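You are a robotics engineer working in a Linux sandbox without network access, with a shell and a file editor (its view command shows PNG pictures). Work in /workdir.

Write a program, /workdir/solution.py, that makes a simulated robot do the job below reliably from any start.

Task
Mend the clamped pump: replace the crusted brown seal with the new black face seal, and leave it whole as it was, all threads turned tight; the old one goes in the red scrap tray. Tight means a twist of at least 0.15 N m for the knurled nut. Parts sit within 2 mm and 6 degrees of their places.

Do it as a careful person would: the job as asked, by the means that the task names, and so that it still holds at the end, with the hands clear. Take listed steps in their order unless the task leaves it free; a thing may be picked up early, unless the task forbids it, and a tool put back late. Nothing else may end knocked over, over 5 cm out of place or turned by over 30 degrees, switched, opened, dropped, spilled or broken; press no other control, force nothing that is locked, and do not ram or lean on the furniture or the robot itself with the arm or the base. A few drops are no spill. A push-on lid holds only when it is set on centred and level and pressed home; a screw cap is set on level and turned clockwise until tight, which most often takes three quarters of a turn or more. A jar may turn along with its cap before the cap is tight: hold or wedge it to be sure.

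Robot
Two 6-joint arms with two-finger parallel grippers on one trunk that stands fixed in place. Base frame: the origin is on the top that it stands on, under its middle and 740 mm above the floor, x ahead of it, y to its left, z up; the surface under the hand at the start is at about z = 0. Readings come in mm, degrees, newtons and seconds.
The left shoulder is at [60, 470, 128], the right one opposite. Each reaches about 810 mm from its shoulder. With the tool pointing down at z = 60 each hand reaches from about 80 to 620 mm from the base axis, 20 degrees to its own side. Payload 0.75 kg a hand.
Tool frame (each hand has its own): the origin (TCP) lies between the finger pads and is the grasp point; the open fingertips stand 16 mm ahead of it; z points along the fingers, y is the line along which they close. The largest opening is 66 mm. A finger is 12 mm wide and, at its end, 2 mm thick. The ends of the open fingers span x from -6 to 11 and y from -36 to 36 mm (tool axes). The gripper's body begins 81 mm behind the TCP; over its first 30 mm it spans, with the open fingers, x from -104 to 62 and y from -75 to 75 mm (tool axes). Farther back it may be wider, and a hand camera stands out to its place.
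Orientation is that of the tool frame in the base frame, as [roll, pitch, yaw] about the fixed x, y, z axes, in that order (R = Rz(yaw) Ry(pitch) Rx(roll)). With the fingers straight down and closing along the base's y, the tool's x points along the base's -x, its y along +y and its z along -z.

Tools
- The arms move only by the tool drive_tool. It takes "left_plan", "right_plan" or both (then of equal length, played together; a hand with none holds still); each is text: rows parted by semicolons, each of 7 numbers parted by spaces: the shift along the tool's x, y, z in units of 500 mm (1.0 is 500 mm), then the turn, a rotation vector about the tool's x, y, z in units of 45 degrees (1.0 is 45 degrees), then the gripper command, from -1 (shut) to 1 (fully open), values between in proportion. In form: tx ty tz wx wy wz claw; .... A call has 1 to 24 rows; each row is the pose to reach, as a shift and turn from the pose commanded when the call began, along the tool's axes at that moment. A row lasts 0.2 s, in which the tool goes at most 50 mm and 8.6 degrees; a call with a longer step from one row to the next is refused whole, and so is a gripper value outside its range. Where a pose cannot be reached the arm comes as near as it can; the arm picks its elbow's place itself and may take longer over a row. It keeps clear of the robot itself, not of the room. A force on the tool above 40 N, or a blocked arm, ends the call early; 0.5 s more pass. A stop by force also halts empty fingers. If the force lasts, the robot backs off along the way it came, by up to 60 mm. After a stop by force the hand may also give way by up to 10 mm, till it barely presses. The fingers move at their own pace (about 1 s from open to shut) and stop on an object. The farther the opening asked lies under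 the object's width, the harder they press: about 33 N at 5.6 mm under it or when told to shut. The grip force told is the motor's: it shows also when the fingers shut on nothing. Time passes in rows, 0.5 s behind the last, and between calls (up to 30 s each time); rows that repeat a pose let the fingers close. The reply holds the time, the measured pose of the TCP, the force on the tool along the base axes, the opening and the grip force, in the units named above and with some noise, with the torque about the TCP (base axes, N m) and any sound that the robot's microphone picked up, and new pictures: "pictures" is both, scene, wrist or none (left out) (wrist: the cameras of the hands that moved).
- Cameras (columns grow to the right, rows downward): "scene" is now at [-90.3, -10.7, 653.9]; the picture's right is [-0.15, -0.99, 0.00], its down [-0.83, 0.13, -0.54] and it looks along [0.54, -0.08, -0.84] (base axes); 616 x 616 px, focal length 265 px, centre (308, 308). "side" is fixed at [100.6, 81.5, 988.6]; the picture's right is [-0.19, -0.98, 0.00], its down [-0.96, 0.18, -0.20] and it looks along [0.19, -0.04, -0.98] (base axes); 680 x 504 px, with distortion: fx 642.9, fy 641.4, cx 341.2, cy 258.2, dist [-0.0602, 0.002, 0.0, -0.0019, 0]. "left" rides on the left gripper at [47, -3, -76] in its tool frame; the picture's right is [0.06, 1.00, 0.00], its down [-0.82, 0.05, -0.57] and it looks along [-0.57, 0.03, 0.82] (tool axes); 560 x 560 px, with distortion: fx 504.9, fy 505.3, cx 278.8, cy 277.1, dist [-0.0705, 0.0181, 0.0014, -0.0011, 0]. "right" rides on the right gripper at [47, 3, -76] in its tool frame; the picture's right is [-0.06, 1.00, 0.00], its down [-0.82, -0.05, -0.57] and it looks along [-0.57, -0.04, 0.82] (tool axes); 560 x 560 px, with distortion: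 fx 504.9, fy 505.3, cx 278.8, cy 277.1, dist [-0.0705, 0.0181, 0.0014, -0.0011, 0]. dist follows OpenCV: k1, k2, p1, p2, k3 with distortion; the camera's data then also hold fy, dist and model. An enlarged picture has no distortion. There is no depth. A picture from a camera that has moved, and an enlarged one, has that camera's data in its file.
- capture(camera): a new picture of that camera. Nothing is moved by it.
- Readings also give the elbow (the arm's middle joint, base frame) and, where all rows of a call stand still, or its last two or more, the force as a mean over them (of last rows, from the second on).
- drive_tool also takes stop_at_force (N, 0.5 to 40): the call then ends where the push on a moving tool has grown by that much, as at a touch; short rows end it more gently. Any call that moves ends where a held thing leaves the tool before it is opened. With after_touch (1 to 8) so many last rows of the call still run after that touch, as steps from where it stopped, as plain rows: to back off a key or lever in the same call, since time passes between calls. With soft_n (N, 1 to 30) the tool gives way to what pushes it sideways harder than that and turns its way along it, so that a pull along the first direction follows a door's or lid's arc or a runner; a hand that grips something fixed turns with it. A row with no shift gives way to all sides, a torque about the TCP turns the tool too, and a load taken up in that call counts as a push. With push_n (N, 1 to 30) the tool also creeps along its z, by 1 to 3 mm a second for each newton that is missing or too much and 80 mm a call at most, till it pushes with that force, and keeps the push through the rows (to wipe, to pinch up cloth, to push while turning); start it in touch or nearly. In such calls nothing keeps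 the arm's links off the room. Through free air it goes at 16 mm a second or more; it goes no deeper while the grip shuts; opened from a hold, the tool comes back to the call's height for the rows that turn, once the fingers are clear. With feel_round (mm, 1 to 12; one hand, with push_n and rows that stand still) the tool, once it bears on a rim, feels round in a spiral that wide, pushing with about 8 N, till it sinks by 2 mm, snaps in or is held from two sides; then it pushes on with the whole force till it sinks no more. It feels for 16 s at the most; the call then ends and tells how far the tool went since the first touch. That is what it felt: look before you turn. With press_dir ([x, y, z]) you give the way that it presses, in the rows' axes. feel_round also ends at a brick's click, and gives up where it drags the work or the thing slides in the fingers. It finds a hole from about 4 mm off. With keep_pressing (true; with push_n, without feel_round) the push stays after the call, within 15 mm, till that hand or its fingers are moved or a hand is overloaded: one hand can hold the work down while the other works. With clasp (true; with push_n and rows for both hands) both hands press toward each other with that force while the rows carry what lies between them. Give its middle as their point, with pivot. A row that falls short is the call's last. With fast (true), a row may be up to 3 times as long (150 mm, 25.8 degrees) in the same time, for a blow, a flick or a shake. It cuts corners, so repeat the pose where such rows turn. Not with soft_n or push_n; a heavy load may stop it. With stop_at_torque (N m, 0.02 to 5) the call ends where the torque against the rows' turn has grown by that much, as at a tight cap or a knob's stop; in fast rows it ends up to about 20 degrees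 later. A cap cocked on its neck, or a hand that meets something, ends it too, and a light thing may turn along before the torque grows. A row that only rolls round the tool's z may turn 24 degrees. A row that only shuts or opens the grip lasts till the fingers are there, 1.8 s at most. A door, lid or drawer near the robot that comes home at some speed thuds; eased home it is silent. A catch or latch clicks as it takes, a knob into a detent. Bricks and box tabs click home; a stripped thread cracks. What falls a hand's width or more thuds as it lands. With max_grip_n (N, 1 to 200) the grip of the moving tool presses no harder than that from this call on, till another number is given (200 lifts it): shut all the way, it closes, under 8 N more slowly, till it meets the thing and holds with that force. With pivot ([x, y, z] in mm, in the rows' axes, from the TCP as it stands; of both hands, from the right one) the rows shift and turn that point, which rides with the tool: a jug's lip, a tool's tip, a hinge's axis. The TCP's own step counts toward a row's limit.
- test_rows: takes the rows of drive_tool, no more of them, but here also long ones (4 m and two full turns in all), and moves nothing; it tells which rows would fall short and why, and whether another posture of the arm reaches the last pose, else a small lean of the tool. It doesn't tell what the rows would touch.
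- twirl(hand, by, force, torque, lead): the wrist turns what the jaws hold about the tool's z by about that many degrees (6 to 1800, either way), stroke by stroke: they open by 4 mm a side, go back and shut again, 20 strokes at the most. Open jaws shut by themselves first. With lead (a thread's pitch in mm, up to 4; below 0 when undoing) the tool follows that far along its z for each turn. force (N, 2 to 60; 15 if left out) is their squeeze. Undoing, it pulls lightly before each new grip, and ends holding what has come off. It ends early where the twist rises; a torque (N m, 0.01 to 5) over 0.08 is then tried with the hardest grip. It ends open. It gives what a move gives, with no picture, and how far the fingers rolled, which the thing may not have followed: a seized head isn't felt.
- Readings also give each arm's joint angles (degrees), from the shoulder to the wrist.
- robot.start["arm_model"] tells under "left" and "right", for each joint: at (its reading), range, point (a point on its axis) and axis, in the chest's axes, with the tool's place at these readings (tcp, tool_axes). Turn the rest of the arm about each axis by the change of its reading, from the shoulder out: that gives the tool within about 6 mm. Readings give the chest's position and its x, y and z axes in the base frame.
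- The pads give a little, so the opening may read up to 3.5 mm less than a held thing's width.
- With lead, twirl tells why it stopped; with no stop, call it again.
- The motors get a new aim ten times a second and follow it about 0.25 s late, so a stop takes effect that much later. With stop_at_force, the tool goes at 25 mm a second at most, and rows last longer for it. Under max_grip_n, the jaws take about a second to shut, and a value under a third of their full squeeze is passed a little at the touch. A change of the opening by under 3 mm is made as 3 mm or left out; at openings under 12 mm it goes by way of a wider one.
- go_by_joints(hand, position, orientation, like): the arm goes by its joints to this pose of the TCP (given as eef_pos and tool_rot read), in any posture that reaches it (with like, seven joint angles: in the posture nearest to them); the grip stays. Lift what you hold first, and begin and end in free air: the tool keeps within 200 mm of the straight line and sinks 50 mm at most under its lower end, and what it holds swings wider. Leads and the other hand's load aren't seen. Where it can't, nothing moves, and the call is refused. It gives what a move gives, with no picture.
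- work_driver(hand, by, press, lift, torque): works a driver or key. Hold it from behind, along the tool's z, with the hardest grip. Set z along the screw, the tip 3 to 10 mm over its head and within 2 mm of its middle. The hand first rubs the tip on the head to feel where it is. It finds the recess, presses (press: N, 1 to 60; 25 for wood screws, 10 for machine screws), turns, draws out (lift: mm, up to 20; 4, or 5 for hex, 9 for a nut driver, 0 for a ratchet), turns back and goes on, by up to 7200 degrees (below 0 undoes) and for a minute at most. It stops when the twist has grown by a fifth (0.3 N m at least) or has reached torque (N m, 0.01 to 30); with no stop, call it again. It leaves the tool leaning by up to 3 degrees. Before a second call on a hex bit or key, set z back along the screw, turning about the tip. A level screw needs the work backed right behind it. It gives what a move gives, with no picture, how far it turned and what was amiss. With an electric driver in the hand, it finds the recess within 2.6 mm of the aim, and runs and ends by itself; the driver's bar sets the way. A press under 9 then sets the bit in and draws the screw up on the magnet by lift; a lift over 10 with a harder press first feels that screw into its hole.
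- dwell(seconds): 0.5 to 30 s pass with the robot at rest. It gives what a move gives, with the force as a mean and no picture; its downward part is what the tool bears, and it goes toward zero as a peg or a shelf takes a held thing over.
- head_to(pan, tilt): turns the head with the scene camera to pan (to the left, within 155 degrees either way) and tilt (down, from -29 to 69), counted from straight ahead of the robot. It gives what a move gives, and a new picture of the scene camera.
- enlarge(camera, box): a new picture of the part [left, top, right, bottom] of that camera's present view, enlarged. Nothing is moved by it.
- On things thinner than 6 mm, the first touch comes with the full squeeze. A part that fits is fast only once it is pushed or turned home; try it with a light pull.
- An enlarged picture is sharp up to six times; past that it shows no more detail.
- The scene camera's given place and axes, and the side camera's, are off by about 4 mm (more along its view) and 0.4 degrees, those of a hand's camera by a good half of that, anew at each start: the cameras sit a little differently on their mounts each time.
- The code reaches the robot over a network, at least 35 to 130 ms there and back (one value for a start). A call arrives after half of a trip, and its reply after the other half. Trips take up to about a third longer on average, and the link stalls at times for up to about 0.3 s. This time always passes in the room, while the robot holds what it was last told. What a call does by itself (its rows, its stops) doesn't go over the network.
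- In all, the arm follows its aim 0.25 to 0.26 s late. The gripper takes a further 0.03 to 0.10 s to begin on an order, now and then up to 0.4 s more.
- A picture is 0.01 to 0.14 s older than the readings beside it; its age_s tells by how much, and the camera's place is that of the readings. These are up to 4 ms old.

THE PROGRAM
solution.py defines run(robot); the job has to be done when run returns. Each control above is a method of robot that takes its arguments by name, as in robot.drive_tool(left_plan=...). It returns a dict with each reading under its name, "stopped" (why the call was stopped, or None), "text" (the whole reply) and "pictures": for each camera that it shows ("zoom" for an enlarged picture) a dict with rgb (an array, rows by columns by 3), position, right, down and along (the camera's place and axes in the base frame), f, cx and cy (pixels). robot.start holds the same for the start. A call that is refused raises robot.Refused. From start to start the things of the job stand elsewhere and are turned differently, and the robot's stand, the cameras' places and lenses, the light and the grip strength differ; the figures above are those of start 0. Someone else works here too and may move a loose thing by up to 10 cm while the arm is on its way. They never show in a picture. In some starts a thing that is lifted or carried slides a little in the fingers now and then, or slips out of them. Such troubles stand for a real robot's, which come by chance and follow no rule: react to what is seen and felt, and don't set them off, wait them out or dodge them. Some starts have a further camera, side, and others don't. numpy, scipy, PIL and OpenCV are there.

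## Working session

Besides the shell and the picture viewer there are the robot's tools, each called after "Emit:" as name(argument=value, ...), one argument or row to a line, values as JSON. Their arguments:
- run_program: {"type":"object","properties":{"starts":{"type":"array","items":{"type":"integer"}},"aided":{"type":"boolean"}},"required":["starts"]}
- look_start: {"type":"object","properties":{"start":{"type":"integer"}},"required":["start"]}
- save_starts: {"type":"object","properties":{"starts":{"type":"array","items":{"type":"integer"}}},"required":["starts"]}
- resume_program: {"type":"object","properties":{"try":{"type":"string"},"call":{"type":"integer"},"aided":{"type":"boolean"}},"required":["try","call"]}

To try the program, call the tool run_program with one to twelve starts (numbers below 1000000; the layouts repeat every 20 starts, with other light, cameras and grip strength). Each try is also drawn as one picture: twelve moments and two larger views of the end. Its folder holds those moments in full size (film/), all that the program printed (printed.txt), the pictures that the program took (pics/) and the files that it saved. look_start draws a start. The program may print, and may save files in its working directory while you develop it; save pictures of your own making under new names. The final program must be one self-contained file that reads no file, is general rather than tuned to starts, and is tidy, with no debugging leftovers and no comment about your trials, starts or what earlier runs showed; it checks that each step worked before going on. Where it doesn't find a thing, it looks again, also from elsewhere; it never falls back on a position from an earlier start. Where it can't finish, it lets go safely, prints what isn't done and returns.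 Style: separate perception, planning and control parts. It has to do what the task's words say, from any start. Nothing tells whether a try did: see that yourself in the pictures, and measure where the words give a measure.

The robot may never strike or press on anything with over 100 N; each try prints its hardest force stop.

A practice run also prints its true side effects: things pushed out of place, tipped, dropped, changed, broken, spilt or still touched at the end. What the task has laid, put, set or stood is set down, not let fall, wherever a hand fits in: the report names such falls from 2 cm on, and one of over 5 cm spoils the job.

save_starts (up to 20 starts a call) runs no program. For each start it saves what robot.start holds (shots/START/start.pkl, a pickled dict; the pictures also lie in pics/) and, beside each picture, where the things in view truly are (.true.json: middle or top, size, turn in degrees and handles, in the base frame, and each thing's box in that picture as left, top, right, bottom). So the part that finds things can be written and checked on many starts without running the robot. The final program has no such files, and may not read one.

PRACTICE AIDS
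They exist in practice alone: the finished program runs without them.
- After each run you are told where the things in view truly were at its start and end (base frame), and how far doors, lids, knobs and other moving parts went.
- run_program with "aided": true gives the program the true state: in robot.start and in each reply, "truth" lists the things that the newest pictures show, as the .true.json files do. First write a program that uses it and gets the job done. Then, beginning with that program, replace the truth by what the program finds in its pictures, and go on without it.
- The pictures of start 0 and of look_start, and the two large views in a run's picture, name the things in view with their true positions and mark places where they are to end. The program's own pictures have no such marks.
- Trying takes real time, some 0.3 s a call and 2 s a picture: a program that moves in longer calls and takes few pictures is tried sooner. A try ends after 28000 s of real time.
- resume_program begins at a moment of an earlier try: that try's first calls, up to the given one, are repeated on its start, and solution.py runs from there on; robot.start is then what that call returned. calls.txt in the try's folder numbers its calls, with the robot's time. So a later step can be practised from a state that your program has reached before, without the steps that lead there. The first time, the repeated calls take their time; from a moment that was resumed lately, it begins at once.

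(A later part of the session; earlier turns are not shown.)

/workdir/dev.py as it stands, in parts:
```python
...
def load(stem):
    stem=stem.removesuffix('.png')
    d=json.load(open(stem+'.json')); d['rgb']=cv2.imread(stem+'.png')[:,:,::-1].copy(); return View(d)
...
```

```bash
cd /workdir; cat dev.py devlog.py exp.sh e0.py; echo ------; cat e3m.py; echo -----; cat e3.py; cat lg.py mont.py
```

```text
import sys,json,pickle,glob,os,time
sys.path.insert(0,'/workdir/src')
from d_fitting import *
np.set_printoptions(precision=2, suppress=True, linewidth=170)
def load(stem):
    stem=stem.removesuffix('.png')
    d=json.load(open(stem+'.json')); d['rgb']=cv2.imread(stem+'.png')[:,:,::-1].copy(); return View(d)
def overlay(view, items, scale=2, screens=(), crop=None, gamma=0.7):
    im=(255*(view.rgb[:,:,::-1]/255.)**gamma).astype(np.uint8)
    im=cv2.resize(im,None,fx=scale,fy=scale,interpolation=cv2.INTER_CUBIC)
    for shape,frame in items:
        pts,px,n=visible_edges(view,shape,frame,screens)
        if len(px)==0: continue
        off,st=view.crossings(px,n,3); hit=((abs(off)<1.3)&(st>0.2)).any(1)
        for p,h in zip(px,hit):
            q=((p+0.5)*scale-0.5)*16
            cv2.circle(im,(int(q[0]),int(q[1])),14,(0,255,0) if h else (0,0,255),-1,cv2.LINE_AA,4)
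    if crop is not None: im=im[crop[1]*scale:crop[3]*scale,crop[0]*scale:crop[2]*scale]
    return im
def tile(ims,cols,out='/workdir/v/m.jpg'):
    h=max(i.shape[0] for i in ims); w=max(i.shape[1] for i in ims)
    ims=[np.pad(i,((0,h-i.shape[0]),(0,w-i.shape[1]),(0,0))) for i in ims]
    while len(ims)%cols: ims.append(np.zeros_like(ims[0]))
    cv2.imwrite(out,np.vstack([np.hstack(ims[k:k+cols]) for k in range(0,len(ims),cols)]),[cv2.IMWRITE_JPEG_QUALITY,90])
def bundle(build, params, views, frames, free, reaches=(6,4,3,3), slack=[30]*3+[10]*3, screens=None, psig=3.0):
    """refine shape parameters + poses. build(params)->Shape or list per view"""
    params=dict(params); p0=dict(params); frames=list(frames)
    for reach in reaches:
        shape=build(params)
        H=np.eye(len(free))/psig**2; g=np.array([p0[k]-params[k] for k in free])/psig**2
        alts=[]
        for k in free:
            alts.append(build({**params,k:params[k]+1e-3}))
        shares=[]
        for i,v in enumerate(views):
            sc=screens[i] if screens else ()
            sh=shape[i] if isinstance(shape,list) else shape
            sl=slack[i] if isinstance(slack[0],(list,np.ndarray)) else slack
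            f=refine(v,sh,frames[i],sl,sc,reaches=(reach,reach)); frames[i]=f.frame; shares.append(f.share)
            eye=inverse(frames[i])[:3,3]; allp,_=sh.edges(eye)
            pts,px,n=visible_edges(v,sh,frames[i],sc)
            if len(pts)<8: continue
            idx=np.array([np.argmin(((allp-p)**2).sum(1)) for p in pts])
            off,st=v.crossings(px,n,reach); w=st*np.exp(-0.5*(off/(reach*0.4))**2); w/=w.sum(1,keepdims=True)+0.25
            W=w.sum(1); r=(w*off).sum(1)/np.maximum(W,1e-9)
            Jp=edge_jacobian(v,frames[i],pts,n); Jq=np.zeros((len(pts),len(free)))
            for j,a in enumerate(alts):
                ap,_=(a[i] if isinstance(a,list) else a).edges(eye)
                if len(ap)!=len(allp): continue
                Jq[:,j]=((v.project(apply(frames[i],ap[idx]))-px)*n).sum(1)/1e-3
            A=Jp.T@(W[:,None]*Jp)+np.diag(1/np.array(sl,float)**2); B=Jp.T@(W[:,None]*Jq); Ai=np.linalg.inv(A)
            H+=Jq.T@(W[:,None]*Jq)-B.T@Ai@B; g+=Jq.T@(W*r)-B.T@Ai@(Jp.T@(W*r))
        d=np.linalg.solve(H,g)
        for k,x in zip(free,d): params[k]+=x
    sd=np.sqrt(np.diag(np.linalg.inv(H)))
    print('shares',np.array(shares)); print(' '.join(f'{k}={params[k]:.2f}({s:.2f})' for k,s in zip(free,sd)))
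    return params,frames
import pickle,sys,os,time
class Log:
    """records every call; dev only"""
    def __init__(s, robot, base=0):
        s.r=robot; s.start=robot.start; s.Refused=robot.Refused; s.log=[]; s.base=base; s.truth=robot.start.get('truth'); s.pics=0
    def __getattr__(s,n):
        if n.startswith('__'): raise AttributeError(n)
        f=getattr(s.r,n)
        def g(**k):
            r=f(**k)
            if r.get('truth'): s.truth=r['truth']
            s.log.append((n,k,{a:b for a,b in r.items() if a!='pictures'}))
            return r
        return g
    def n(s): return s.base+len(s.log)
    def save(s): pickle.dump((s.start,s.log),open('log.pkl','wb'))
    def find(s,name): return [t for t in s.truth if t['name']==name]
def brief(r):
    skip=('left_','right_','chest','head pan','clock','left joints allow','right joints allow')
    return ' | '.join(l for l in r['text'].split('\n') if not l.startswith(skip))
#!/bin/bash
# exp.sh file : make solution.py a dev experiment
{ echo "import sys; sys.path[:0]=['/workdir','/workdir/src']"; cat $1; } > /workdir/solution.py
from f_arm import *
from devlog import *
import dev
PUMP,HOUSING,NUT=pump_shape(),housing_shape(),nut_shape()
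WHOLE=PUMP.joined(HOUSING,upright(0,0,74)).joined(NUT,upright(0,46,112)).joined(NUT,upright(0,-46,112))
def tips(p,yaw=0,tilt=0):
    R=turn(yaw*Z)@DOWN@turn(tilt*Y); return pose(np.array(p,float)-FINGER_TIP*R[:,2],R)
def fingers(A,v):
    T=inverse(A.camera); sh=finger_shape(A.width())
    f=max((refine(v,sh,c,[2.5]*3+[.25]*3,prior=T) for c in search(v,sh,[T],45,shrink=2)),key=lambda f:f.count)
    print('fingers',difference(inverse(T)@f.frame,np.eye(4)),f.share); A.camera=inverse(f.frame)
def fix(A,place,shape,first=False,tag=''):
    v=A.link.picture(A.side); g=inverse(A.eye())@place; sc=[(finger_shape(A.width()),inverse(A.camera),1.0)]
    gs=[g@upright(0,0,0,y) for y in (-12,-8,-4,0,4,8,12)] if first else [g]
    fs=[refine(v,shape,c,[10]*3+[4]*3,sc) for c in search(v,shape,gs,100 if first else 25,sc,shrink=4 if first else 2,keep=4 if first else 2)]
    f=max(fs,key=lambda f:f.count); b=A.pose(); A.correct(f.frame,f.information,place)
    if first or tag or f.share<0.6: print('fix',tag,round(f.share,2),f.count,'jump',difference(A.pose(),b))
    return v,f
def run(robot):
    robot=Log(robot); link=Link(robot)
    try: main(robot,link)
    finally: robot.save()

def roll(A,deg,**o):
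    n=math.ceil(abs(deg)/22)
    return A.drive([A.aim@upright(0,0,0,deg*(i+1)/n) for i in range(n)],**o)
def seepart(A,shape,guess,slack=[3]*3+[2,2,.1],v=None,extra=(),rad=20,yaws=(0,)):
    v=v or A.link.picture(A.side); g=inverse(A.eye())@guess; sc=[(finger_shape(A.width()),inverse(A.camera),0.5),*extra]
    f=max((refine(v,shape,c,slack,sc) for c in search(v,shape,[g@upright(0,0,0,y) for y in yaws],rad,sc,shrink=2,keep=4)),key=lambda f:f.count)
    return A.eye()@f.frame,f
def keep(robot,*arms,**k):
    pickle.dump(({A.side:{a:b for a,b in A.__dict__.items() if a!='link'} for A in arms},k,robot.n(),robot.truth),open('state.pkl','wb')); print('calls',robot.n())
def restore(robot,link,folder):
    st,k,n,tr=pickle.load(open(f'/workdir/runs/{folder}/state.pkl','rb')); arms=[]; robot.base=n; robot.truth=robot.truth or tr
    for s,d in st.items():
        A=Arm.__new__(Arm); A.__dict__.update(d); A.link=link; arms.append(A)
    return arms,k
def tr(robot,name): return [(t['centre'],t['yaw'],t['tilt']) for t in robot.find(name)]
def lookat(A,target,dist,az,el=None):
    pass
SEAL,IMP,BORE=seal_shape(),impeller_shape(),bore_shape()
OPEN=PUMP.joined(BORE); BODY=PUMP.joined(HOUSING,upright(0,0,74))
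def pick(A,shape,at,h,op,yaw=0,tilt=0,grip=200):
    A.grip(op); p=at[:3,3]
    A.move(tips(p+(h+35)*Z,yaw,tilt)); 
    T,f=seepart(A,shape,at,[4,4,2,1,1,3],rad=40); print('  seen',T[:3,3],round(yaw_of(T),1),round(f.share,2))
    A.settle(tips(T[:3,3]+(h+16)*Z,yaw,tilt)); T,f=seepart(A,shape,T,[2,2,2,1,1,2]); print('  seen',T[:3,3],round(yaw_of(T),1),round(f.share,2))
    g=tips(T[:3,3]+h*Z,yaw,tilt); A.move(g,step=5); A.settle(g); held=inverse(A.pose())@T; w=A.grip(0,max_grip_n=grip)
    A.move(shifted(g,30*Z),step=8); T,f=seepart(A,shape,A.pose()@held,[1.5,1.5,1.5,2,2,2]); h2=inverse(A.pose())@T
    print('  held',w,h2[:3,3],difference(h2,held),round(f.share,2)); return h2
def lower(A,held,goal,name,robot,steps,dz=-2):
    for i in range(steps):
        r=A.drive([shifted(A.aim,dz*Z)]*3); print('  ',i,'lead',difference(A.aim,A.read_pose())[:3],'part',difference(A.pose()@held,goal),A.reading('force'),A.width(),tr(robot,name),brief(r))
------
def main(robot,link):
    arms=[Arm(link,s) for s in ('left','right')]
    for A,sg in zip(arms,(1,-1)):
        A.anchor(); A.opening=36; A.move(A.postures(tips([260,sg*380,250]))[0],step=40)
        fingers(A,link.picture(A.side))
    r=link.call('head_to',pan=0,tilt=60); v=View(r['pictures']['scene'])
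    for y0,y1 in ((-40,420),(-420,40)):
        p=v.project(apply(inverse(v.reported),[(x,y,0) for x in (20,480) for y in (y0,y1)])); link.picture('scene',[*p.min(0),*p.max(0)])
    c=robot.find('pump housing')[0]['centre']; p=v.project(apply(inverse(v.reported),[(c[0]+13,c[1],60)]))[0]; link.picture('scene',[*(p-52),*(p+52)])
    pickle.dump(robot.truth,open('truth.pkl','wb'))
-----
from f_arm import *
from devlog import *
import dev
PUMP,HOUSING,NUT=pump_shape(),housing_shape(),nut_shape()
WHOLE=PUMP.joined(HOUSING,upright(0,0,74)).joined(NUT,upright(0,46,112)).joined(NUT,upright(0,-46,112))
def tips(p,yaw=0,tilt=0):
    R=turn(yaw*Z)@DOWN@turn(tilt*Y); return pose(np.array(p,float)-FINGER_TIP*R[:,2],R)
def fingers(A,v):
    T=inverse(A.camera); sh=finger_shape(A.width())
    f=max((refine(v,sh,c,[2.5]*3+[.25]*3,prior=T) for c in search(v,sh,[T],45,shrink=2)),key=lambda f:f.count)
    print('fingers',difference(inverse(T)@f.frame,np.eye(4)),f.share); A.camera=inverse(f.frame)
def fix(A,place,shape,first=False,tag=''):
    v=A.link.picture(A.side); g=inverse(A.eye())@place; sc=[(finger_shape(A.width()),inverse(A.camera),1.0)]
    gs=[g@upright(0,0,0,y) for y in (-12,-8,-4,0,4,8,12)] if first else [g]
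    fs=[refine(v,shape,c,[10]*3+[4]*3,sc) for c in search(v,shape,gs,100 if first else 25,sc,shrink=4 if first else 2,keep=4 if first else 2)]
    f=max(fs,key=lambda f:f.count); b=A.pose(); A.correct(f.frame,f.information,place)
    if first or tag or f.share<0.6: print('fix',tag,round(f.share,2),f.count,'jump',difference(A.pose(),b))
    return v,f
def run(robot):
    robot=Log(robot); link=Link(robot)
    try: main(robot,link)
    finally: robot.save()

def roll(A,deg,**o):
    n=math.ceil(abs(deg)/22)
    return A.drive([A.aim@upright(0,0,0,deg*(i+1)/n) for i in range(n)],**o)
def seepart(A,shape,guess,slack=[3]*3+[2,2,.1],v=None,extra=(),rad=20,yaws=(0,)):
    v=v or A.link.picture(A.side); g=inverse(A.eye())@guess; sc=[(finger_shape(A.width()),inverse(A.camera),0.5),*extra]
    f=max((refine(v,shape,c,slack,sc) for c in search(v,shape,[g@upright(0,0,0,y) for y in yaws],rad,sc,shrink=2,keep=4)),key=lambda f:f.count)
    return A.eye()@f.frame,f
def keep(robot,*arms,**k):
    pickle.dump(({A.side:{a:b for a,b in A.__dict__.items() if a!='link'} for A in arms},k,robot.n(),robot.truth),open('state.pkl','wb')); print('calls',robot.n())
def restore(robot,link,folder):
    st,k,n,tr=pickle.load(open(f'/workdir/runs/{folder}/state.pkl','rb')); arms=[]; robot.base=n; robot.truth=robot.truth or tr
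    for s,d in st.items():
        A=Arm.__new__(Arm); A.__dict__.update(d); A.link=link; arms.append(A)
    return arms,k
def tr(robot,name): return [(t['centre'],t['yaw'],t['tilt']) for t in robot.find(name)]
def lookat(A,target,dist,az,el=None):
    pass
SEAL,IMP,BORE=seal_shape(),impeller_shape(),bore_shape()
OPEN=PUMP.joined(BORE); BODY=PUMP.joined(HOUSING,upright(0,0,74))
def pick(A,shape,at,h,op,yaw=0,tilt=0,grip=200):
    A.grip(op); p=at[:3,3]
    A.move(tips(p+(h+35)*Z,yaw,tilt)); 
    T,f=seepart(A,shape,at,[4,4,2,1,1,3],rad=40); print('  seen',T[:3,3],round(yaw_of(T),1),round(f.share,2))
    A.settle(tips(T[:3,3]+(h+16)*Z,yaw,tilt)); T,f=seepart(A,shape,T,[2,2,2,1,1,2]); print('  seen',T[:3,3],round(yaw_of(T),1),round(f.share,2))
    g=tips(T[:3,3]+h*Z,yaw,tilt); A.move(g,step=5); A.settle(g); held=inverse(A.pose())@T; w=A.grip(0,max_grip_n=grip)
    A.move(shifted(g,30*Z),step=8); T,f=seepart(A,shape,A.pose()@held,[1.5,1.5,1.5,2,2,2]); h2=inverse(A.pose())@T
    print('  held',w,h2[:3,3],difference(h2,held),round(f.share,2)); return h2
def lower(A,held,goal,name,robot,steps,dz=-2):
    for i in range(steps):
        r=A.drive([shifted(A.aim,dz*Z)]*3); print('  ',i,'lead',difference(A.aim,A.read_pose())[:3],'part',difference(A.pose()@held,goal),A.reading('force'),A.width(),tr(robot,name),brief(r))
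def main(robot,link):
    arms=[Arm(link,s) for s in ('left','right')]
    for A,sg in zip(arms,(1,-1)):
        A.anchor(); A.opening=36; A.move(A.postures(tips([260,sg*380,250]))[0],step=40)
        fingers(A,link.picture(A.side))
    r=link.call('head_to',pan=0,tilt=60); v=View(r['pictures']['scene'])
    for y0,y1 in ((-40,420),(-420,40)):
        p=v.project(apply(inverse(v.reported),[(x,y,0) for x in (20,480) for y in (y0,y1)])); link.picture('scene',[*p.min(0),*p.max(0)])
    c=robot.find('pump housing')[0]['centre']; p=v.project(apply(inverse(v.reported),[(c[0]+13,c[1],60)]))[0]; link.picture('scene',[*(p-52),*(p+52)])
    pickle.dump(robot.truth,open('truth.pkl','wb'))
import pickle,sys
sys.path.insert(0,'/workdir')
from devlog import brief
start,log=pickle.load(open(f'runs/{sys.argv[1]}/log.pkl','rb')); a,b=int(sys.argv[2]),int(sys.argv[3]); name=sys.argv[4] if len(sys.argv)>4 else None
for i,(n,k,r) in list(enumerate(log))[a:b]:
    s='left' if 'left_plan' in k or k.get('hand')=='left' or k.get('camera')=='left' else 'right'
    t=[(t['centre'],t['yaw'],t['tilt']) for t in r.get('truth') or [] if t['name']==name]
    print(i,n,s[0],len(k.get(s+'_plan','').split(';')),r.get('clock'),r.get(s+'_eef_pos'),r.get(s+'_gripper_width'),r.get(s+'_force'),t,brief(r)[:150] if n!='capture' else '')
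import sys,cv2,numpy as np
# mont.py out cols size files...
out,cols,size=sys.argv[1],int(sys.argv[2]),int(sys.argv[3])
ims=[]
for f in sys.argv[4:]:
    im=cv2.imread(f); h,w=im.shape[:2]; s=size/max(h,w)
    im=cv2.resize(im,(int(w*s),int(h*s)),interpolation=cv2.INTER_AREA if s<1 else cv2.INTER_CUBIC)
    c=np.zeros((size,size,3),np.uint8); c[:im.shape[0],:im.shape[1]]=im
    cv2.putText(c,f.split('/')[-1][:-4],(4,14),0,0.45,(0,255,255),1)
    ims.append(c)
while len(ims)%cols: ims.append(np.zeros_like(ims[0]))
cv2.imwrite(out,np.vstack([np.hstack(ims[k:k+cols]) for k in range(0,len(ims),cols)]),[cv2.IMWRITE_JPEG_QUALITY,92])
```

```bash
cd /workdir; ls runs; ls runs/020_start20 runs/020_start20/pics; python3 -c "
import pickle
t=pickle.load(open('runs/020_start20/truth.pkl','rb'))
for x in t: print(x)
"; python3 mont.py v/m.jpg 4 500 runs/020_start2[0-3]/pics/*scene.png runs/020_start2[0-3]/pics/*zoom.png; cat runs/020_start20/pics/*zoom.json | head -50; ls runs/018*/ runs/019*/
```

```text
002_start0
003_start0
004_start0
005_start4
006_start1
006_start11
006_start4
007_start4
008_start4
009_start4
010_start4
011_start4
012_start4
013_start4
014_start4
015_start4
016_start4
017_start4
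018_start4
019_start4
020_start20
020_start21
020_start22
020_start23
020_start24
020_start25
020_start26
020_start27
020_start28
020_start29
runs/020_start20:
calls.txt
film
film.png
log.pkl
pics
printed.txt
solution.py
truth.pkl

runs/020_start20/pics:
000_left.json
000_left.png
000_right.json
000_right.png
000_scene.json
000_scene.png
000_side.json
000_side.png
003_left.json
003_left.png
007_right.json
007_right.png
008_scene.json
008_scene.png
009_zoom.json
009_zoom.png
010_zoom.json
010_zoom.png
011_zoom.json
011_zoom.png
{'name': 'black face seal', 'centre': [314.0, 114.0, 6.0], 'size': [22.0, 22.0, 12.0], 'yaw': -96.0, 'tilt': 0, 'foot_top_z': [0.0, 12.0]}
{'name': 'pump housing', 'centre': [322.0, 0.0, 105.0], 'size': [110.0, 82.0, 62.0], 'yaw': -90.0, 'tilt': 0, 'foot_top_z': [74.0, 136.0]}
{'name': 'pump impeller', 'centre': [335.0, 0.0, 96.0], 'size': [38.0, 38.0, 20.0], 'yaw': -90.0, 'tilt': 0, 'foot_top_z': [86.0, 106.0]}
{'name': 'knurled nut', 'centre': [335.0, 46.0, 118.0], 'size': [22.0, 22.0, 12.0], 'yaw': -90.0, 'tilt': 0, 'foot_top_z': [112.0, 124.0]}
{'name': 'knurled nut', 'centre': [335.0, -46.0, 118.0], 'size': [22.0, 22.0, 12.0], 'yaw': -90.0, 'tilt': 0, 'foot_top_z': [112.0, 124.0]}
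{'name': 'scrap', 'top': [297.0, -130.0, 4.0], 'size': [104.0, 84.0], 'yaw': 158.0}
{'name': 'red scrap tray', 'centre': [297.0, -130.0, 14.0], 'size': [110.0, 90.0, 28.0], 'yaw': 158.0, 'tilt': 0, 'foot_top_z': [0.0, 28.0]}
{"position": [-92.7, 0.1, 650.6], "right": [0.0015, -1.0, 0.0], "down": [-0.8656, -0.0013, -0.5007], "along": [0.5007, 0.0007, -0.8656], "f": 830.4, "cx": 565.7, "cy": 241.4, "age_s": 0.036}{"position": [-92.7, 0.1, 650.6], "right": [0.0015, -1.0, 0.0], "down": [-0.8656, -0.0013, -0.5007], "along": [0.5006, 0.0007, -0.8656], "f": 830.4, "cx": 56.3, "cy": 239.9, "age_s": 0.046}{"position": [-92.7, 0.1, 650.6], "right": [0.0015, -1.0, 0.0], "down": [-0.8656, -0.0013, -0.5006], "along": [0.5006, 0.0007, -0.8656], "f": 1660.8, "cx": 313.9, "cy": 485.7, "age_s": 0.033}runs/018_start4/:
calls.txt
film
film.png
log.pkl
pics
printed.txt
solution.py

runs/019_start4/:
calls.txt
film
film.png
log.pkl
pics
printed.txt
solution.py
```

View /workdir/v/m.jpg

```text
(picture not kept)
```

```bash
cd /workdir; for r in 009 011 012 013 015 016 017 018 019; do echo "=== $r"; sed -n '/^def main/,$p' runs/${r}_start4/solution.py; done | cut -c1-260
```

```text
=== 009
def main(robot,link):
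    c=robot.find('pump housing')[0]['centre']; place=upright(c[0]+13,c[1])
    A=Arm(link,'left' if c[1]>=0 else 'right'); B=Arm(link,'right' if c[1]>=0 else 'left'); sg=1 if c[1]>=0 else -1
    A.anchor(); B.anchor()
    B.move(B.postures(tips([260,-sg*380,250]))[0])
    fingers(A,link.picture(A.side))
    A.move(A.postures(tips(apply(place,[-25,sg*15,175])))[0])
    fix(A,place,WHOLE,True)
    BODY=PUMP.joined(HOUSING,upright(0,0,74))
    A.grip(30)
    for y in (sg*46,):
        g=tips(apply(place,[0,y,145])); A.move(g); fix(A,place,BODY); z=112
        g=tips(apply(place,[0,y,140])); A.settle(g)
        roll(A,150-A.joints()[5]); yaw=yaw_of(A.pose())-180
        for k in range(12):
            g=tips(apply(place,[0,y,z+4]),yaw); A.move(g,step=8); ok=A.settle(g); d0=difference(A.pose(),g)
            A.grip(0,max_grip_n=20)
            r=roll(A,-300); d1=difference(A.pose(),g); w=A.width(); A.grip(30)
            v,f=fix(A,place,BODY); n,f=seepart(A,NUT,place@upright(0,y,z+1),v=v); n=inverse(place)@n
            print(k,robot.n(),ok,d0[:3],d1[:3],'tq',r[A.side+'_wrist_torque'],'w',w,'nut',n[:3,3],round(f.share,2),[(t['centre'],t['yaw'],t['tilt']) for t in robot.find('knurled nut') if abs(t['centre'][1]-c[1]-y)<9],brief(r),r['clock'])
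            z=n[2,3]
            roll(A,300)
=== 011
def main(robot,link):
    (A,B),k=restore(robot,link,'010_start4'); place,spots,sg=k['place'],k['spots'],k['sg']
    A.grip(24); A.settle(tips(apply(place,[0,0,115]))); fix(A,place,PUMP,tag='a')
    g=tips(apply(place,[0,0,99.5])); A.move(g,step=4); print(A.settle(g),difference(A.pose(),g))
    print(A.grip(0,max_grip_n=200)); link.picture(A.side)
    for dz in range(14):
        r=A.drive([shifted(A.aim,3*Z)]*3); print(dz,difference(A.aim,A.read_pose())[:3],difference(A.pose(),g)[:3],A.width(),A.reading('force'),tr(robot,'pump impeller'),brief(r))
    link.picture(A.side); print(tr(robot,'pump impeller'))
    A.move(tips(apply(place,[0,0,150]))); link.picture(A.side)
    spot=apply(place,[-130,sg*10,0]); spots.append(spot)
    A.move(tips(spot+150*Z)); A.move(tips(spot+30*Z)); A.settle(tips(spot+18*Z)); A.move(tips(spot+13.5*Z),step=3); A.grip(30); A.move(tips(spot+50*Z),step=8); link.picture(A.side); print(spot,tr(robot,'pump impeller'))
    A.move(tips(spot+170*Z)); A.grip(44)
    for dx,dy,z,yaw in [(0,0,125,0),(0,0,105,0),(0,0,105,60),(0,0,125,-60),(-30,0,110,0),(20,0,130,0)]:
        A.move(tips(apply(place,[dx,dy,140]),yaw)); A.move(tips(apply(place,[dx,dy,z]),yaw)); v,f=fix(A,place,PUMP,tag='i')
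        p=v.project(apply(f.frame,[[0,0,85]]))[0]; link.picture(A.side,np.clip([p[0]-70,p[1]-70,p[0]+70,p[1]+70],0,559)); A.move(tips(apply(place,[dx,dy,140]),yaw))
    A.move(tips(apply(place,[0,0,150])))
    print(robot.truth)
    keep(robot,A,B,place=place,spots=spots,sg=sg)
=== 012
def main(robot,link):
    (A,B),k=restore(robot,link,'011_start4'); place,spots,sg=k['place'],k['spots'],k['sg']
    A.grip(32); A.settle(tips(apply(place,[0,0,105]))); fix(A,place,PUMP)
    g=tips(apply(place,[0,0,77])); A.move(g,step=4); print(A.settle(g),difference(A.pose(),g))
    print(A.grip(0,max_grip_n=200)); link.picture(A.side)
    for dz in range(10):
        r=A.drive([shifted(A.aim,3*Z)]*3); print(dz,difference(A.aim,A.read_pose())[:3],difference(A.pose(),g)[:3],A.width(),A.reading('force'),tr(robot,'crusted brown seal'),brief(r))
    link.picture(A.side)
    A.move(tips(apply(place,[0,0,150])),step=8); link.picture(A.side)
    spot=np.array(robot.find('scrap')[0]['top'],float)
    A.move(tips(spot+150*Z)); link.picture(A.side);A.move(tips(spot+30*Z)); A.settle(tips(spot+8*Z)); A.move(tips(spot+3*Z),step=3); A.grip(34); A.move(tips(spot+50*Z),step=8); link.picture(A.side); print(spot,tr(robot,'crusted brown seal'))
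    A.move(tips(spot+170*Z)); A.grip(44)
    for dx,dy,z,yaw in [(0,0,105,0),(0,0,105,60),(0,0,125,-60),(-30,0,110,0)]:
        A.move(tips(apply(place,[dx,dy,140]),yaw)); A.move(tips(apply(place,[dx,dy,z]),yaw)); v,f=fix(A,place,PUMP)
        zoom(A,v,f.frame,[0,0,85]); A.move(tips(apply(place,[dx,dy,140]),yaw))
    s=np.array(robot.find('black face seal')[0]['centre'],float)*(1,1,0)
    A.move(tips(s+150*Z))
    for dx,dy,z,yaw in [(0,0,60,0),(0,0,30,0),(0,0,30,60),(0,0,30,-60),(-30,0,20,0)]:
        A.move(tips(s+[dx,dy,z],yaw)); v=link.picture(A.side); zoom(A,v,inverse(A.eye()),s+6*Z)
    A.move(tips(s+30*Z))
    keep(robot,A,B,place=place,spots=spots,sg=sg,s=s)
=== 013
def main(robot,link):
    (A,B),k=restore(robot,link,'011_start4'); place,spots,sg=k['place'],k['spots'],k['sg']
    A.grip(32); A.settle(tips(apply(place,[0,0,105]))); fix(A,place,PUMP)
    g=tips(apply(place,[0,0,77])); A.move(g,step=4); print(A.settle(g),difference(A.pose(),g))
    print(A.grip(0,max_grip_n=200)); link.picture(A.side)
    for dz in range(10):
        r=A.drive([shifted(A.aim,3*Z)]*3); print(dz,difference(A.aim,A.read_pose())[:3],difference(A.pose(),g)[:3],A.width(),A.reading('force'),tr(robot,'crusted brown seal'),brief(r))
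    link.picture(A.side)
    A.move(tips(apply(place,[0,0,150])),step=8); link.picture(A.side)
    spot=np.array(robot.find('scrap')[0]['top'],float)
    A.move(tips(spot+150*Z)); link.picture(A.side);A.move(tips(spot+30*Z)); A.settle(tips(spot+8*Z)); A.move(tips(spot+3*Z),step=3); A.grip(34); A.move(tips(spot+50*Z),step=8); link.picture(A.side); print(spot,tr(robot,'crusted brown seal'))
    A.move(tips(spot+170*Z)); A.grip(44)
    for dx,dy,z,yaw in [(0,0,105,0),(0,0,105,60),(0,0,125,-60),(-30,0,110,0)]:
        A.move(tips(apply(place,[dx,dy,140]),yaw)); A.move(tips(apply(place,[dx,dy,z]),yaw)); v,f=fix(A,place,PUMP)
        zoom(A,v,f.frame,[0,0,85]); A.move(tips(apply(place,[dx,dy,140]),yaw))
    s=np.array(robot.find('black face seal')[0]['centre'],float)*(1,1,0)
    A.move(tips([200,-300,180])); A,B=B,A
    fingers(A,link.picture(A.side)); A.move(A.postures(tips([260,40,170]))[0]); fix(A,place,PUMP,True); A.move(tips(s+150*Z))
    for dx,dy,z,yaw in [(0,0,60,0),(0,0,30,0),(0,0,30,60),(0,0,30,-60),(-30,0,20,0)]:
        A.move(tips(s+[dx,dy,z],yaw)); v=link.picture(A.side); zoom(A,v,inverse(A.eye()),s+6*Z)
    A.move(tips(s+30*Z))
    keep(robot,B,A,place=place,spots=spots,sg=sg,s=s)
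=== 015
def main(robot,link):
    (A,B),k=restore(robot,link,'014_start4'); place,spots,sg,s=k['place'],k['spots'],k['sg'],k['s']
    A.move(tips(apply(place,[0,0,150]))); A.move(tips(spots[2]+150*Z))
    held=pick(A,HOUSING,upright(*spots[2]),42,44)
    A.move(tips(spots[2]+175*Z)); goal=place@upright(0,0,74); at=lambda z: shifted(goal,z*Z)@inverse(held)
    WITH=PUMP.joined(IMP,upright(0,0,86))
    def look():
        v=link.picture(A.side); T,f=seepart(A,HOUSING,A.pose()@held,[1.5,1.5,1.5,2,2,2],v=v); h=inverse(A.pose())@T
        sc=[(finger_shape(A.width()),inverse(A.camera),1.0),(HOUSING,f.frame,1.0)]; g=inverse(A.eye())@place
        f2=refine(v,WITH,g,[3]*3+[1]*3,sc); b=A.pose(); A.correct(f2.frame,f2.information,place)
        print('look',difference(h,held),round(f.share,2),f2.count,round(f2.share,2),difference(A.pose(),b)); return h
    A.move(at(55)); held=look(); A.settle(at(42)); held=look(); A.settle(at(36)); held=look(); A.move(at(24),step=3); A.settle(at(22)); held=look(); A.settle(at(21)); print(difference(A.pose()@held,goal),tr(robot,'pump housing'))
    A.move(at(8),step=3); print(difference(A.pose()@held,goal)); lower(A,held,goal,'pump housing',robot,12)
    link.picture(A.side); A.move(A.pose(),learn=False); A.grip(44); A.move(tips(apply(place,[0,0,160])),step=6); fix(A,place,BODY,tag='b'); print(tr(robot,'pump housing'))
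    A.move(tips(spots[0]+160*Z))
    held=pick(A,NUT,upright(*spots[0]),4,34)
    A.move(tips(spots[0]+150*Z)); goal=place@upright(0,-46,112)
    A.move(at(30)); roll(A,-150-A.joints()[5]); goal=goal@upright(0,0,0,yaw_of(A.pose())-180)
    A.settle(at(16)); fix(A,place,BODY,tag='n'); T,f=seepart(A,NUT,A.pose()@held,[1.5,1.5,1.5,2,2,.1]); print(difference(inverse(A.pose())@T,held)); held=inverse(A.pose())@T
    A.settle(at(13)); A.move(at(8),step=2); lower(A,held,goal,'knurled nut',robot,7)
    keep(robot,A,B,place=place,spots=spots,sg=sg,s=s,held=held,goal=goal)
=== 016
def main(robot,link):
    (A,B),k=restore(robot,link,'014_start4'); place,spots,sg,s=k['place'],k['spots'],k['sg'],k['s']
    A.move(tips(apply(place,[0,0,150]))); A.move(tips(spots[2]+150*Z))
    held=pick(A,HOUSING,upright(*spots[2]),42,44)
    assert not A.move(tips(spots[2]+175*Z),step=12)["stopped"]; goal=place@upright(0,0,74); at=lambda z: shifted(goal,z*Z)@inverse(held)
    WITH=PUMP.joined(IMP,upright(0,0,86))
    def look():
        v=link.picture(A.side); T,f=seepart(A,HOUSING,A.pose()@held,[1.5,1.5,1.5,2,2,2],v=v); h=inverse(A.pose())@T
        sc=[(finger_shape(A.width()),inverse(A.camera),1.0),(HOUSING,f.frame,1.0)]; g=inverse(A.eye())@place
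        f2=refine(v,WITH,g,[3]*3+[1]*3,sc); b=A.pose(); A.correct(f2.frame,f2.information,place)
        print('look',difference(h,held),round(f.share,2),f2.count,round(f2.share,2),difference(A.pose(),b)); return h
    A.move(at(55)); held=look(); A.settle(at(42)); held=look(); A.settle(at(36)); held=look(); A.move(at(24),step=3); A.settle(at(22)); held=look(); A.settle(at(21)); print(difference(A.pose()@held,goal),tr(robot,'pump housing'))
    A.move(at(8),step=3); print(difference(A.pose()@held,goal)); lower(A,held,goal,'pump housing',robot,12)
    link.picture(A.side); A.move(A.pose(),learn=False); A.grip(44); A.move(tips(apply(place,[0,0,160])),step=6); fix(A,place,BODY,tag='b'); print(tr(robot,'pump housing'))
    A.move(tips(spots[0]+160*Z))
    held=pick(A,NUT,upright(*spots[0]),4,34)
    A.move(tips(spots[0]+150*Z)); goal=place@upright(0,-46,112)
    A.move(at(30)); roll(A,-150-A.joints()[5]); goal=goal@upright(0,0,0,yaw_of(A.pose())-180)
    A.settle(at(16)); fix(A,place,BODY,tag='n'); T,f=seepart(A,NUT,A.pose()@held,[1.5,1.5,1.5,2,2,.1]); print(difference(inverse(A.pose())@T,held)); held=inverse(A.pose())@T
    A.settle(at(13)); A.move(at(8),step=2); lower(A,held,goal,'knurled nut',robot,7)
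    keep(robot,A,B,place=place,spots=spots,sg=sg,s=s,held=held,goal=goal)
=== 017
def main(robot,link):
    (A,B),k=restore(robot,link,'014_start4'); place,spots,sg,s=k['place'],k['spots'],k['sg'],k['s']
    A.move(tips(apply(place,[0,0,150]))); A.move(tips(spots[2]+150*Z))
    held=pick(A,HOUSING,upright(*spots[2]),42,44)
    assert not A.move(tips(spots[2]+175*Z),step=12)["stopped"]; goal=place@upright(0,0,74); at=lambda z: shifted(goal,z*Z)@inverse(held)
    WITH=PUMP.joined(IMP,upright(0,0,86))
    def look():
        v=link.picture(A.side); T,f=seepart(A,HOUSING,A.pose()@held,[1.5,1.5,1.5,2,2,2],v=v,yaws=range(-12,13,2)); h=inverse(A.pose())@T
        sc=[(finger_shape(A.width()),inverse(A.camera),1.0),(HOUSING,f.frame,1.0)]; g=inverse(A.eye())@place
        f2=refine(v,WITH,g,[3]*3+[1]*3,sc); b=A.pose(); A.correct(f2.frame,f2.information,place)
        print('look',difference(h,held),round(f.share,2),f2.count,round(f2.share,2),difference(A.pose(),b)); return h
    A.move(at(55)); held=look(); A.settle(at(42)); held=look(); A.settle(at(36)); held=look(); A.move(at(24),step=3); A.settle(at(22)); held=look(); A.settle(at(21)); print(difference(A.pose()@held,goal),tr(robot,'pump housing'))
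    A.move(at(8),step=3); print(difference(A.pose()@held,goal)); lower(A,held,goal,'pump housing',robot,12)
    link.picture(A.side); A.move(A.pose(),learn=False); A.grip(44); A.move(tips(apply(place,[0,0,160])),step=6); fix(A,place,BODY,tag='b'); print(tr(robot,'pump housing'))
    A.move(tips(spots[0]+160*Z))
    held=pick(A,NUT,upright(*spots[0]),4,34)
    A.move(tips(spots[0]+150*Z)); goal=place@upright(0,-46,112)
    A.move(at(30)); roll(A,-150-A.joints()[5]); goal=goal@upright(0,0,0,yaw_of(A.pose())-180)
    A.settle(at(16)); fix(A,place,BODY,tag='n'); T,f=seepart(A,NUT,A.pose()@held,[1.5,1.5,1.5,2,2,.1]); print(difference(inverse(A.pose())@T,held)); held=inverse(A.pose())@T
    A.settle(at(13)); A.move(at(8),step=2); lower(A,held,goal,'knurled nut',robot,7)
    keep(robot,A,B,place=place,spots=spots,sg=sg,s=s,held=held,goal=goal)
=== 018
def main(robot,link):
    (A,B),k=restore(robot,link,'017_start4'); place,spots,sg,s,held,goal=[k[a] for a in ('place','spots','sg','s','held','goal')]
    A.drive([shifted(A.aim,7*Z)]*2); y=-46; z=116.7
    def nut(): return [(t['centre'],t['yaw'],t['tilt']) for t in robot.find('knurled nut') if t['centre'][2]>50]
    yaw=yaw_of(A.pose())-180
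    for k in range(10):
        r=roll(A,300,stop_at_torque=0.12); print(k,A.joints()[5].round(1),A.reading('wrist_torque'),A.width(),nut(),brief(r),r['clock'])
        if r['stopped']: break
        A.grip(30); v,f=fix(A,place,BODY); n,f=seepart(A,NUT,place@upright(0,y,z-.6),v=v); n=inverse(place)@n; z=n[2,3]; print(n[:3,3])
        roll(A,-300); g=tips(apply(place,[0,y,z+4]),yaw); A.move(g,step=8); ok=A.settle(g,within=.8,height=1.5); A.grip(0,max_grip_n=20)
    A.grip(30); A.anchor(); roll(A,-60-A.joints()[5]); yaw=yaw_of(A.pose())-180; g=tips(apply(place,[0,y,116]),yaw); A.settle(g,within=.8,height=1.5); A.grip(0,max_grip_n=200); q0=A.joints()[5]
    print(robot.n(),A.reading('grasp_force'))
    for k in range(1,25):
        r=A.drive([A.aim@upright(0,0,0,2)]*3); print(2*k,(A.joints()[5]-q0).round(1),A.reading('wrist_torque'),A.width(),nut(),brief(r))
=== 019
def main(robot,link):
    (A,B),k=restore(robot,link,'017_start4'); place,spots,sg,s,held,goal=[k[a] for a in ('place','spots','sg','s','held','goal')]
    A.drive([shifted(A.aim,7*Z)]*2); y=-46; z=116.7
    def nut(): return [(t['centre'],t['yaw'],t['tilt']) for t in robot.find('knurled nut') if t['centre'][2]>50]
    yaw=yaw_of(A.pose())-180
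    for k in range(10):
        r=roll(A,300,stop_at_torque=0.12); print(k,A.joints()[5].round(1),A.reading('wrist_torque'),A.width(),nut(),brief(r),r['clock'])
        if r['stopped']: break
        A.grip(30); v,f=fix(A,place,BODY); n,f=seepart(A,NUT,place@upright(0,y,z-.6),v=v); n=inverse(place)@n; z=n[2,3]
        roll(A,-300); g=tips(apply(place,[0,y,z+4]),yaw); A.move(g,step=8); ok=A.settle(g,within=.8,height=1.5); A.grip(0,max_grip_n=20)
    A.grip(30); A.anchor(); roll(A,-120-A.joints()[5]); yaw=yaw_of(A.pose())-180; g=tips(apply(place,[0,y,116]),yaw); A.settle(g,within=.8,height=1.5); A.grip(0,max_grip_n=200); q0=A.joints()[5]
    print(robot.n(),A.reading('grasp_force'))
    for k in range(1,34):
        r=A.drive([A.aim@upright(0,0,0,8)]*3); print(8*k,(A.joints()[5]-q0).round(1),A.reading('wrist_torque'),A.width(),nut(),tr(robot,'pump housing'),brief(r))
```

```bash
cd /workdir; python3 -c "
import json,glob,pickle
for s in range(20):
    T={}
    for f in glob.glob(f'shots/{s}/*.true.json')+glob.glob(f'shots/{s}/pics/*.true.json'):
        d=json.load(open(f))
        d=d if isinstance(d,list) else d.get('things',d)
        for t in d: T[t['name']]=t
    g=lambda n:(T[n].get('centre'),T[n]['yaw']) if n in T else None
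    print(s,'imp',g('pump impeller'),'seal',g('black face seal'),'tray',g('red scrap tray'),[ (n,g(n)) for n in T if n not in('pump impeller','black face seal','red scrap tray','knurled nut','pump housing','scrap')])
"; cat runs/019_start4/printed.txt | tail -40 | cut -c1-220
```

```text
0 imp ([335.0, 0.0, 96.0], -90.0) seal ([314.0, 114.0, 6.0], -96.0) tray ([297.0, -130.0, 14.0], 158.0) [('leaflet', ([580.0, 52.0, 133.0], -100.0))]
1 imp ([335.0, -50.0, 96.0], -90.0) seal ([212.0, 105.0, 6.0], -4.0) tray ([275.0, -330.0, 14.0], -90.0) [('leaflet', ([643.0, -59.0, 133.0], -98.0))]
2 imp ([285.0, 100.0, 96.0], -90.0) seal ([341.0, 260.0, 6.0], -65.0) tray ([225.0, -180.0, 14.0], -90.0) [('leaflet', ([536.0, -13.0, 133.0], -106.0)), ('parts bin', ([575.0, -460.0, 63.0], -93.0))]
3 imp ([335.0, 150.0, 96.0], -90.0) seal ([119.0, 171.0, 6.0], 10.0) tray None [('parts bin', ([625.0, -410.0, 63.0], -93.0)), ('leaflet', ([602.0, 10.0, 133.0], -103.0))]
4 imp ([285.0, -50.0, 96.0], -90.0) seal ([323.0, 94.0, 6.0], -141.0) tray ([225.0, -330.0, 14.0], -90.0) [('leaflet', ([536.0, -167.0, 133.0], -94.0)), ('hose clip', ([575.0, 510.0, 6.0], -20.0)), ('pipe elbow', ([615.0, 370.0, 24.0], -60.0))]
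5 imp ([185.0, 0.0, 96.0], -90.0) seal ([234.0, 144.0, 6.0], 35.0) tray ([125.0, -280.0, 14.0], -90.0) [('leaflet', ([393.0, -76.0, 133.0], -86.0))]
6 imp ([235.0, 50.0, 96.0], -90.0) seal ([118.0, 156.0, 6.0], 140.0) tray ([175.0, -230.0, 14.0], -90.0) [('leaflet', ([483.0, 3.0, 133.0], -104.0))]
7 imp ([235.0, 0.0, 96.0], -90.0) seal ([148.0, -68.0, 6.0], -89.0) tray ([175.0, -280.0, 14.0], -90.0) [('leaflet', ([462.0, 97.0, 133.0], -79.0)), ('parts bin', ([525.0, -560.0, 63.0], -93.0))]
8 imp None seal ([353.0, 274.0, 6.0], -19.0) tray None [('pipe elbow', ([615.0, 570.0, 24.0], -60.0)), ('parts bin', ([575.0, -410.0, 63.0], -93.0)), ('hose clip', ([575.0, 710.0, 6.0], -20.0))]
9 imp ([335.0, 150.0, 96.0], -90.0) seal ([113.0, 192.0, 6.0], 92.0) tray None [('leaflet', ([572.0, 215.0, 133.0], -94.0)), ('parts bin', ([625.0, -410.0, 63.0], -93.0))]
10 imp ([185.0, 0.0, 96.0], -90.0) seal ([82.0, 48.0, 6.0], -143.0) tray ([125.0, -280.0, 14.0], -90.0) [('leaflet', ([473.0, -41.0, 133.0], -86.0))]
11 imp ([335.0, 50.0, 96.0], -90.0) seal ([188.0, 148.0, 6.0], 140.0) tray ([275.0, -230.0, 14.0], -90.0) [('leaflet', ([511.0, -13.0, 133.0], -95.0))]
12 imp ([285.0, 0.0, 96.0], -90.0) seal ([305.0, -141.0, 6.0], -67.0) tray ([225.0, -280.0, 14.0], -90.0) [('leaflet', ([494.0, -20.0, 133.0], -104.0))]
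13 imp ([285.0, 50.0, 96.0], -90.0) seal ([344.0, 166.0, 6.0], 64.0) tray ([225.0, -230.0, 14.0], -90.0) [('leaflet', ([509.0, 96.0, 133.0], -82.0))]
14 imp ([135.0, 100.0, 96.0], -90.0) seal ([109.0, 224.0, 6.0], -74.0) tray None [('parts bin', ([425.0, -460.0, 63.0], -93.0)), ('pipe elbow', ([465.0, 520.0, 24.0], -60.0)), ('leaflet', ([326.0, 25.0, 133.0], -85.0)), ('hose clip', ([425.0, 660.0, 6.0], -20.0))]
15 imp ([285.0, 100.0, 96.0], -90.0) seal ([104.0, 173.0, 6.0], -73.0) tray ([225.0, -180.0, 14.0], -90.0) [('leaflet', ([463.0, 96.0, 133.0], -93.0))]
16 imp ([185.0, 0.0, 96.0], -90.0) seal ([286.0, -15.0, 6.0], -123.0) tray ([125.0, -280.0, 14.0], -90.0) [('leaflet', ([459.0, 61.0, 133.0], -91.0))]
17 imp ([235.0, 100.0, 96.0], -90.0) seal ([348.0, 121.0, 6.0], 15.0) tray ([175.0, -180.0, 14.0], -90.0) [('leaflet', ([525.0, 94.0, 133.0], -93.0)), ('parts bin', ([525.0, -460.0, 63.0], -93.0)), ('pipe elbow', ([565.0, 520.0, 24.0], -60.0))]
18 imp ([135.0, -50.0, 96.0], -90.0) seal ([218.0, 16.0, 6.0], -13.0) tray ([128.0, -195.0, 14.0], -86.0) [('hose clip', ([425.0, 510.0, 6.0], -20.0)), ('pipe elbow', ([465.0, 370.0, 24.0], -60.0)), ('parts bin', ([425.0, -610.0, 63.0], -93.0)), ('leaflet', ([379.0, -15.0, 133.0], -95.0))]
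19 imp ([185.0, 100.0, 96.0], -90.0) seal ([91.0, 53.0, 6.0], -13.0) tray None [('leaflet', ([428.0, 68.0, 133.0], -86.0)), ('parts bin', ([475.0, -460.0, 63.0], -93.0)), ('pipe elbow', ([515.0, 520.0, 24.0], -60.0))]
2 148.6 [-0.13, 0.17, 0.04] 19.7 [([285.0, -96.0, 121.0], -63.0, 0)]  875.4
3 148.8 [-0.13, 0.2, 0.02] 20.9 [([285.0, -96.0, 121.0], -3.0, 0)]  886.7
4 148.7 [0.08, -0.03, 0.01] 20.9 [([285.0, -96.0, 120.0], 61.0, 0)]  898.2
5 148.7 [-0.23, 0.22, 0.01] 19.7 [([285.0, -96.0, 119.0], 121.0, 0)]  911.0
6 148.6 [-0.1, 0.17, 0.02] 21.1 [([285.0, -96.0, 119.0], -178.0, 0)]  922.7
7 33.1 [0.03, -0.03, -0.14] 19.7 [([285.0, -96.0, 118.0], 10.0, 0)] stopped in row 10 (right hand): the torque grew by the amount asked; the commanded pose is now the measured one 936.0
624 33.1
8 7.7 [0.06, 0.0, 0.13] 20.6 [([285.0, -96.0, 118.0], 6.0, 0)] [([272.0, -51.0, 105.0], -90.0, 1)] 
16 16.1 [-0.32, 0.15, 0.05] 19.4 [([285.0, -96.0, 118.0], 5.0, 0)] [([272.0, -51.0, 105.0], -90.0, 1)] 
24 23.4 [0.11, -0.16, 0.18] 19.4 [([285.0, -96.0, 118.0], 2.0, 0)] [([272.0, -51.0, 105.0], -90.0, 1)] 
32 31.7 [0.04, 0.06, 0.19] 19.2 [([285.0, -96.0, 118.0], -4.0, 0)] [([272.0, -51.0, 105.0], -90.0, 1)] 
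40 39.1 [0.22, -0.24, 0.23] 19.2 [([285.0, -96.0, 118.0], -11.0, 0)] [([272.0, -51.0, 105.0], -90.0, 1)] 
48 47.0 [0.06, 0.02, 0.23] 19.2 [([285.0, -96.0, 118.0], -18.0, 0)] [([272.0, -51.0, 105.0], -90.0, 1)] 
56 55.2 [0.12, -0.07, 0.29] 19.4 [([285.0, -96.0, 118.0], -26.0, 0)] [([272.0, -51.0, 105.0], -90.0, 1)] 
64 63.2 [0.05, 0.09, 0.34] 19.4 [([285.0, -96.0, 118.0], -32.0, 0)] [([272.0, -51.0, 105.0], -90.0, 1)] 
72 70.6 [0.2, 0.03, 0.33] 19.4 [([285.0, -96.0, 118.0], -38.0, 0)] [([272.0, -51.0, 105.0], -90.0, 1)] 
80 78.7 [0.08, -0.16, 0.37] 19.7 [([285.0, -96.0, 118.0], -42.0, 0)] [([272.0, -51.0, 106.0], -90.0, 1)] 
88 87.9 [-0.1, 0.01, 0.17] 19.7 [([285.0, -96.0, 118.0], -42.0, 0)] [([272.0, -51.0, 105.0], -90.0, 1)] 
96 95.7 [-0.06, -0.02, 0.14] 18.5 [([285.0, -96.0, 118.0], -42.0, 0)] [([272.0, -51.0, 105.0], -90.0, 1)] 
104 103.1 [-0.06, -0.14, 0.29] 17.8 [([285.0, -96.0, 118.0], -43.0, 0)] [([272.0, -51.0, 106.0], -90.0, 1)] 
112 110.6 [-0.5, 0.17, 0.42] 17.5 [([285.0, -96.0, 118.0], -46.0, 0)] [([272.0, -51.0, 106.0], -90.0, 1)] 
120 118.9 [-0.09, 0.03, 0.25] 17.3 [([285.0, -96.0, 118.0], -51.0, 0)] [([272.0, -51.0, 106.0], -90.0, 1)] 
128 126.6 [-0.13, 0.08, 0.46] 17.0 [([285.0, -96.0, 118.0], -56.0, 0)] [([272.0, -51.0, 106.0], -90.0, 1)] 
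136 134.2 [-0.1, 0.18, 0.45] 17.0 [([285.0, -96.0, 118.0], -63.0, 0)] [([272.0, -51.0, 106.0], -90.0, 1)] 
144 142.2 [-0.11, 0.51, 0.5] 17.0 [([285.0, -96.0, 118.0], -71.0, 0)] [([272.0, -51.0, 106.0], -90.0, 1)] 
152 152.3 [0.16, -0.04, -0.01] 9.1 [([285.0, -96.0, 118.0], -75.0, 0)] [([272.0, -51.0, 106.0], -90.0, 1)] 
160 160.6 [0.22, -0.08, -0.01] 0.0 [([285.0, -96.0, 118.0], -75.0, 0)] [([272.0, -51.0, 106.0], -90.0, 1)] stopped in row 3 (right hand): the held thing left the tool; the commanded pose is now the measured one
168 168.0 [-0.15, 0.02, 0.05] 0.0 [([285.0, -96.0, 118.0], -75.0, 0)] [([272.0, -51.0, 106.0], -90.0, 1)] 
176 176.0 [-0.18, 0.17, 0.03] 0.0 [([285.0, -96.0, 118.0], -75.0, 0)] [([272.0, -51.0, 106.0], -90.0, 1)] 
184 184.1 [0.01, -0.09, 0.06] 0.0 [([285.0, -96.0, 118.0], -75.0, 0)] [([272.0, -51.0, 106.0], -90.0, 1)] 
192 192.1 [0.08, -0.09, 0.0] 0.0 [([285.0, -96.0, 118.0], -75.0, 0)] [([272.0, -51.0, 106.0], -90.0, 2)] 
200 200.3 [-0.12, 0.18, 0.03] 0.0 [([285.0, -96.0, 118.0], -75.0, 0)] [([272.0, -51.0, 106.0], -90.0, 2)] 
208 208.0 [-0.05, 0.02, 0.05] 0.0 [([285.0, -96.0, 118.0], -75.0, 0)] [([272.0, -51.0, 106.0], -90.0, 2)] 
216 216.1 [0.28, -0.12, 0.02] 0.0 [([285.0, -96.0, 118.0], -75.0, 0)] [([272.0, -51.0, 106.0], -90.0, 2)] 
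224 224.1 [0.09, -0.1, 0.07] 0.0 [([285.0, -96.0, 118.0], -75.0, 0)] [([272.0, -51.0, 106.0], -90.0, 2)] 
232 232.2 [-0.22, 0.18, -0.02] 0.0 [([285.0, -96.0, 118.0], -75.0, 0)] [([272.0, -51.0, 106.0], -90.0, 2)] 
240 240.5 [0.22, -0.06, -0.02] 0.0 [([285.0, -96.0, 118.0], -75.0, 0)] [([272.0, -51.0, 106.0], -90.0, 2)] 
248 248.3 [-0.05, 0.1, 0.01] 0.0 [([285.0, -96.0, 118.0], -75.0, 0)] [([272.0, -51.0, 106.0], -90.0, 2)] 
256 256.2 [-0.04, -0.04, 0.02] 0.0 [([285.0, -96.0, 118.0], -75.0, 0)] [([272.0, -51.0, 106.0], -90.0, 2)] 
264 264.2 [-0.04, 0.06, 0.01] 0.0 [([285.0, -96.0, 118.0], -75.0, 0)] [([272.0, -51.0, 106.0], -90.0, 2)] 
```

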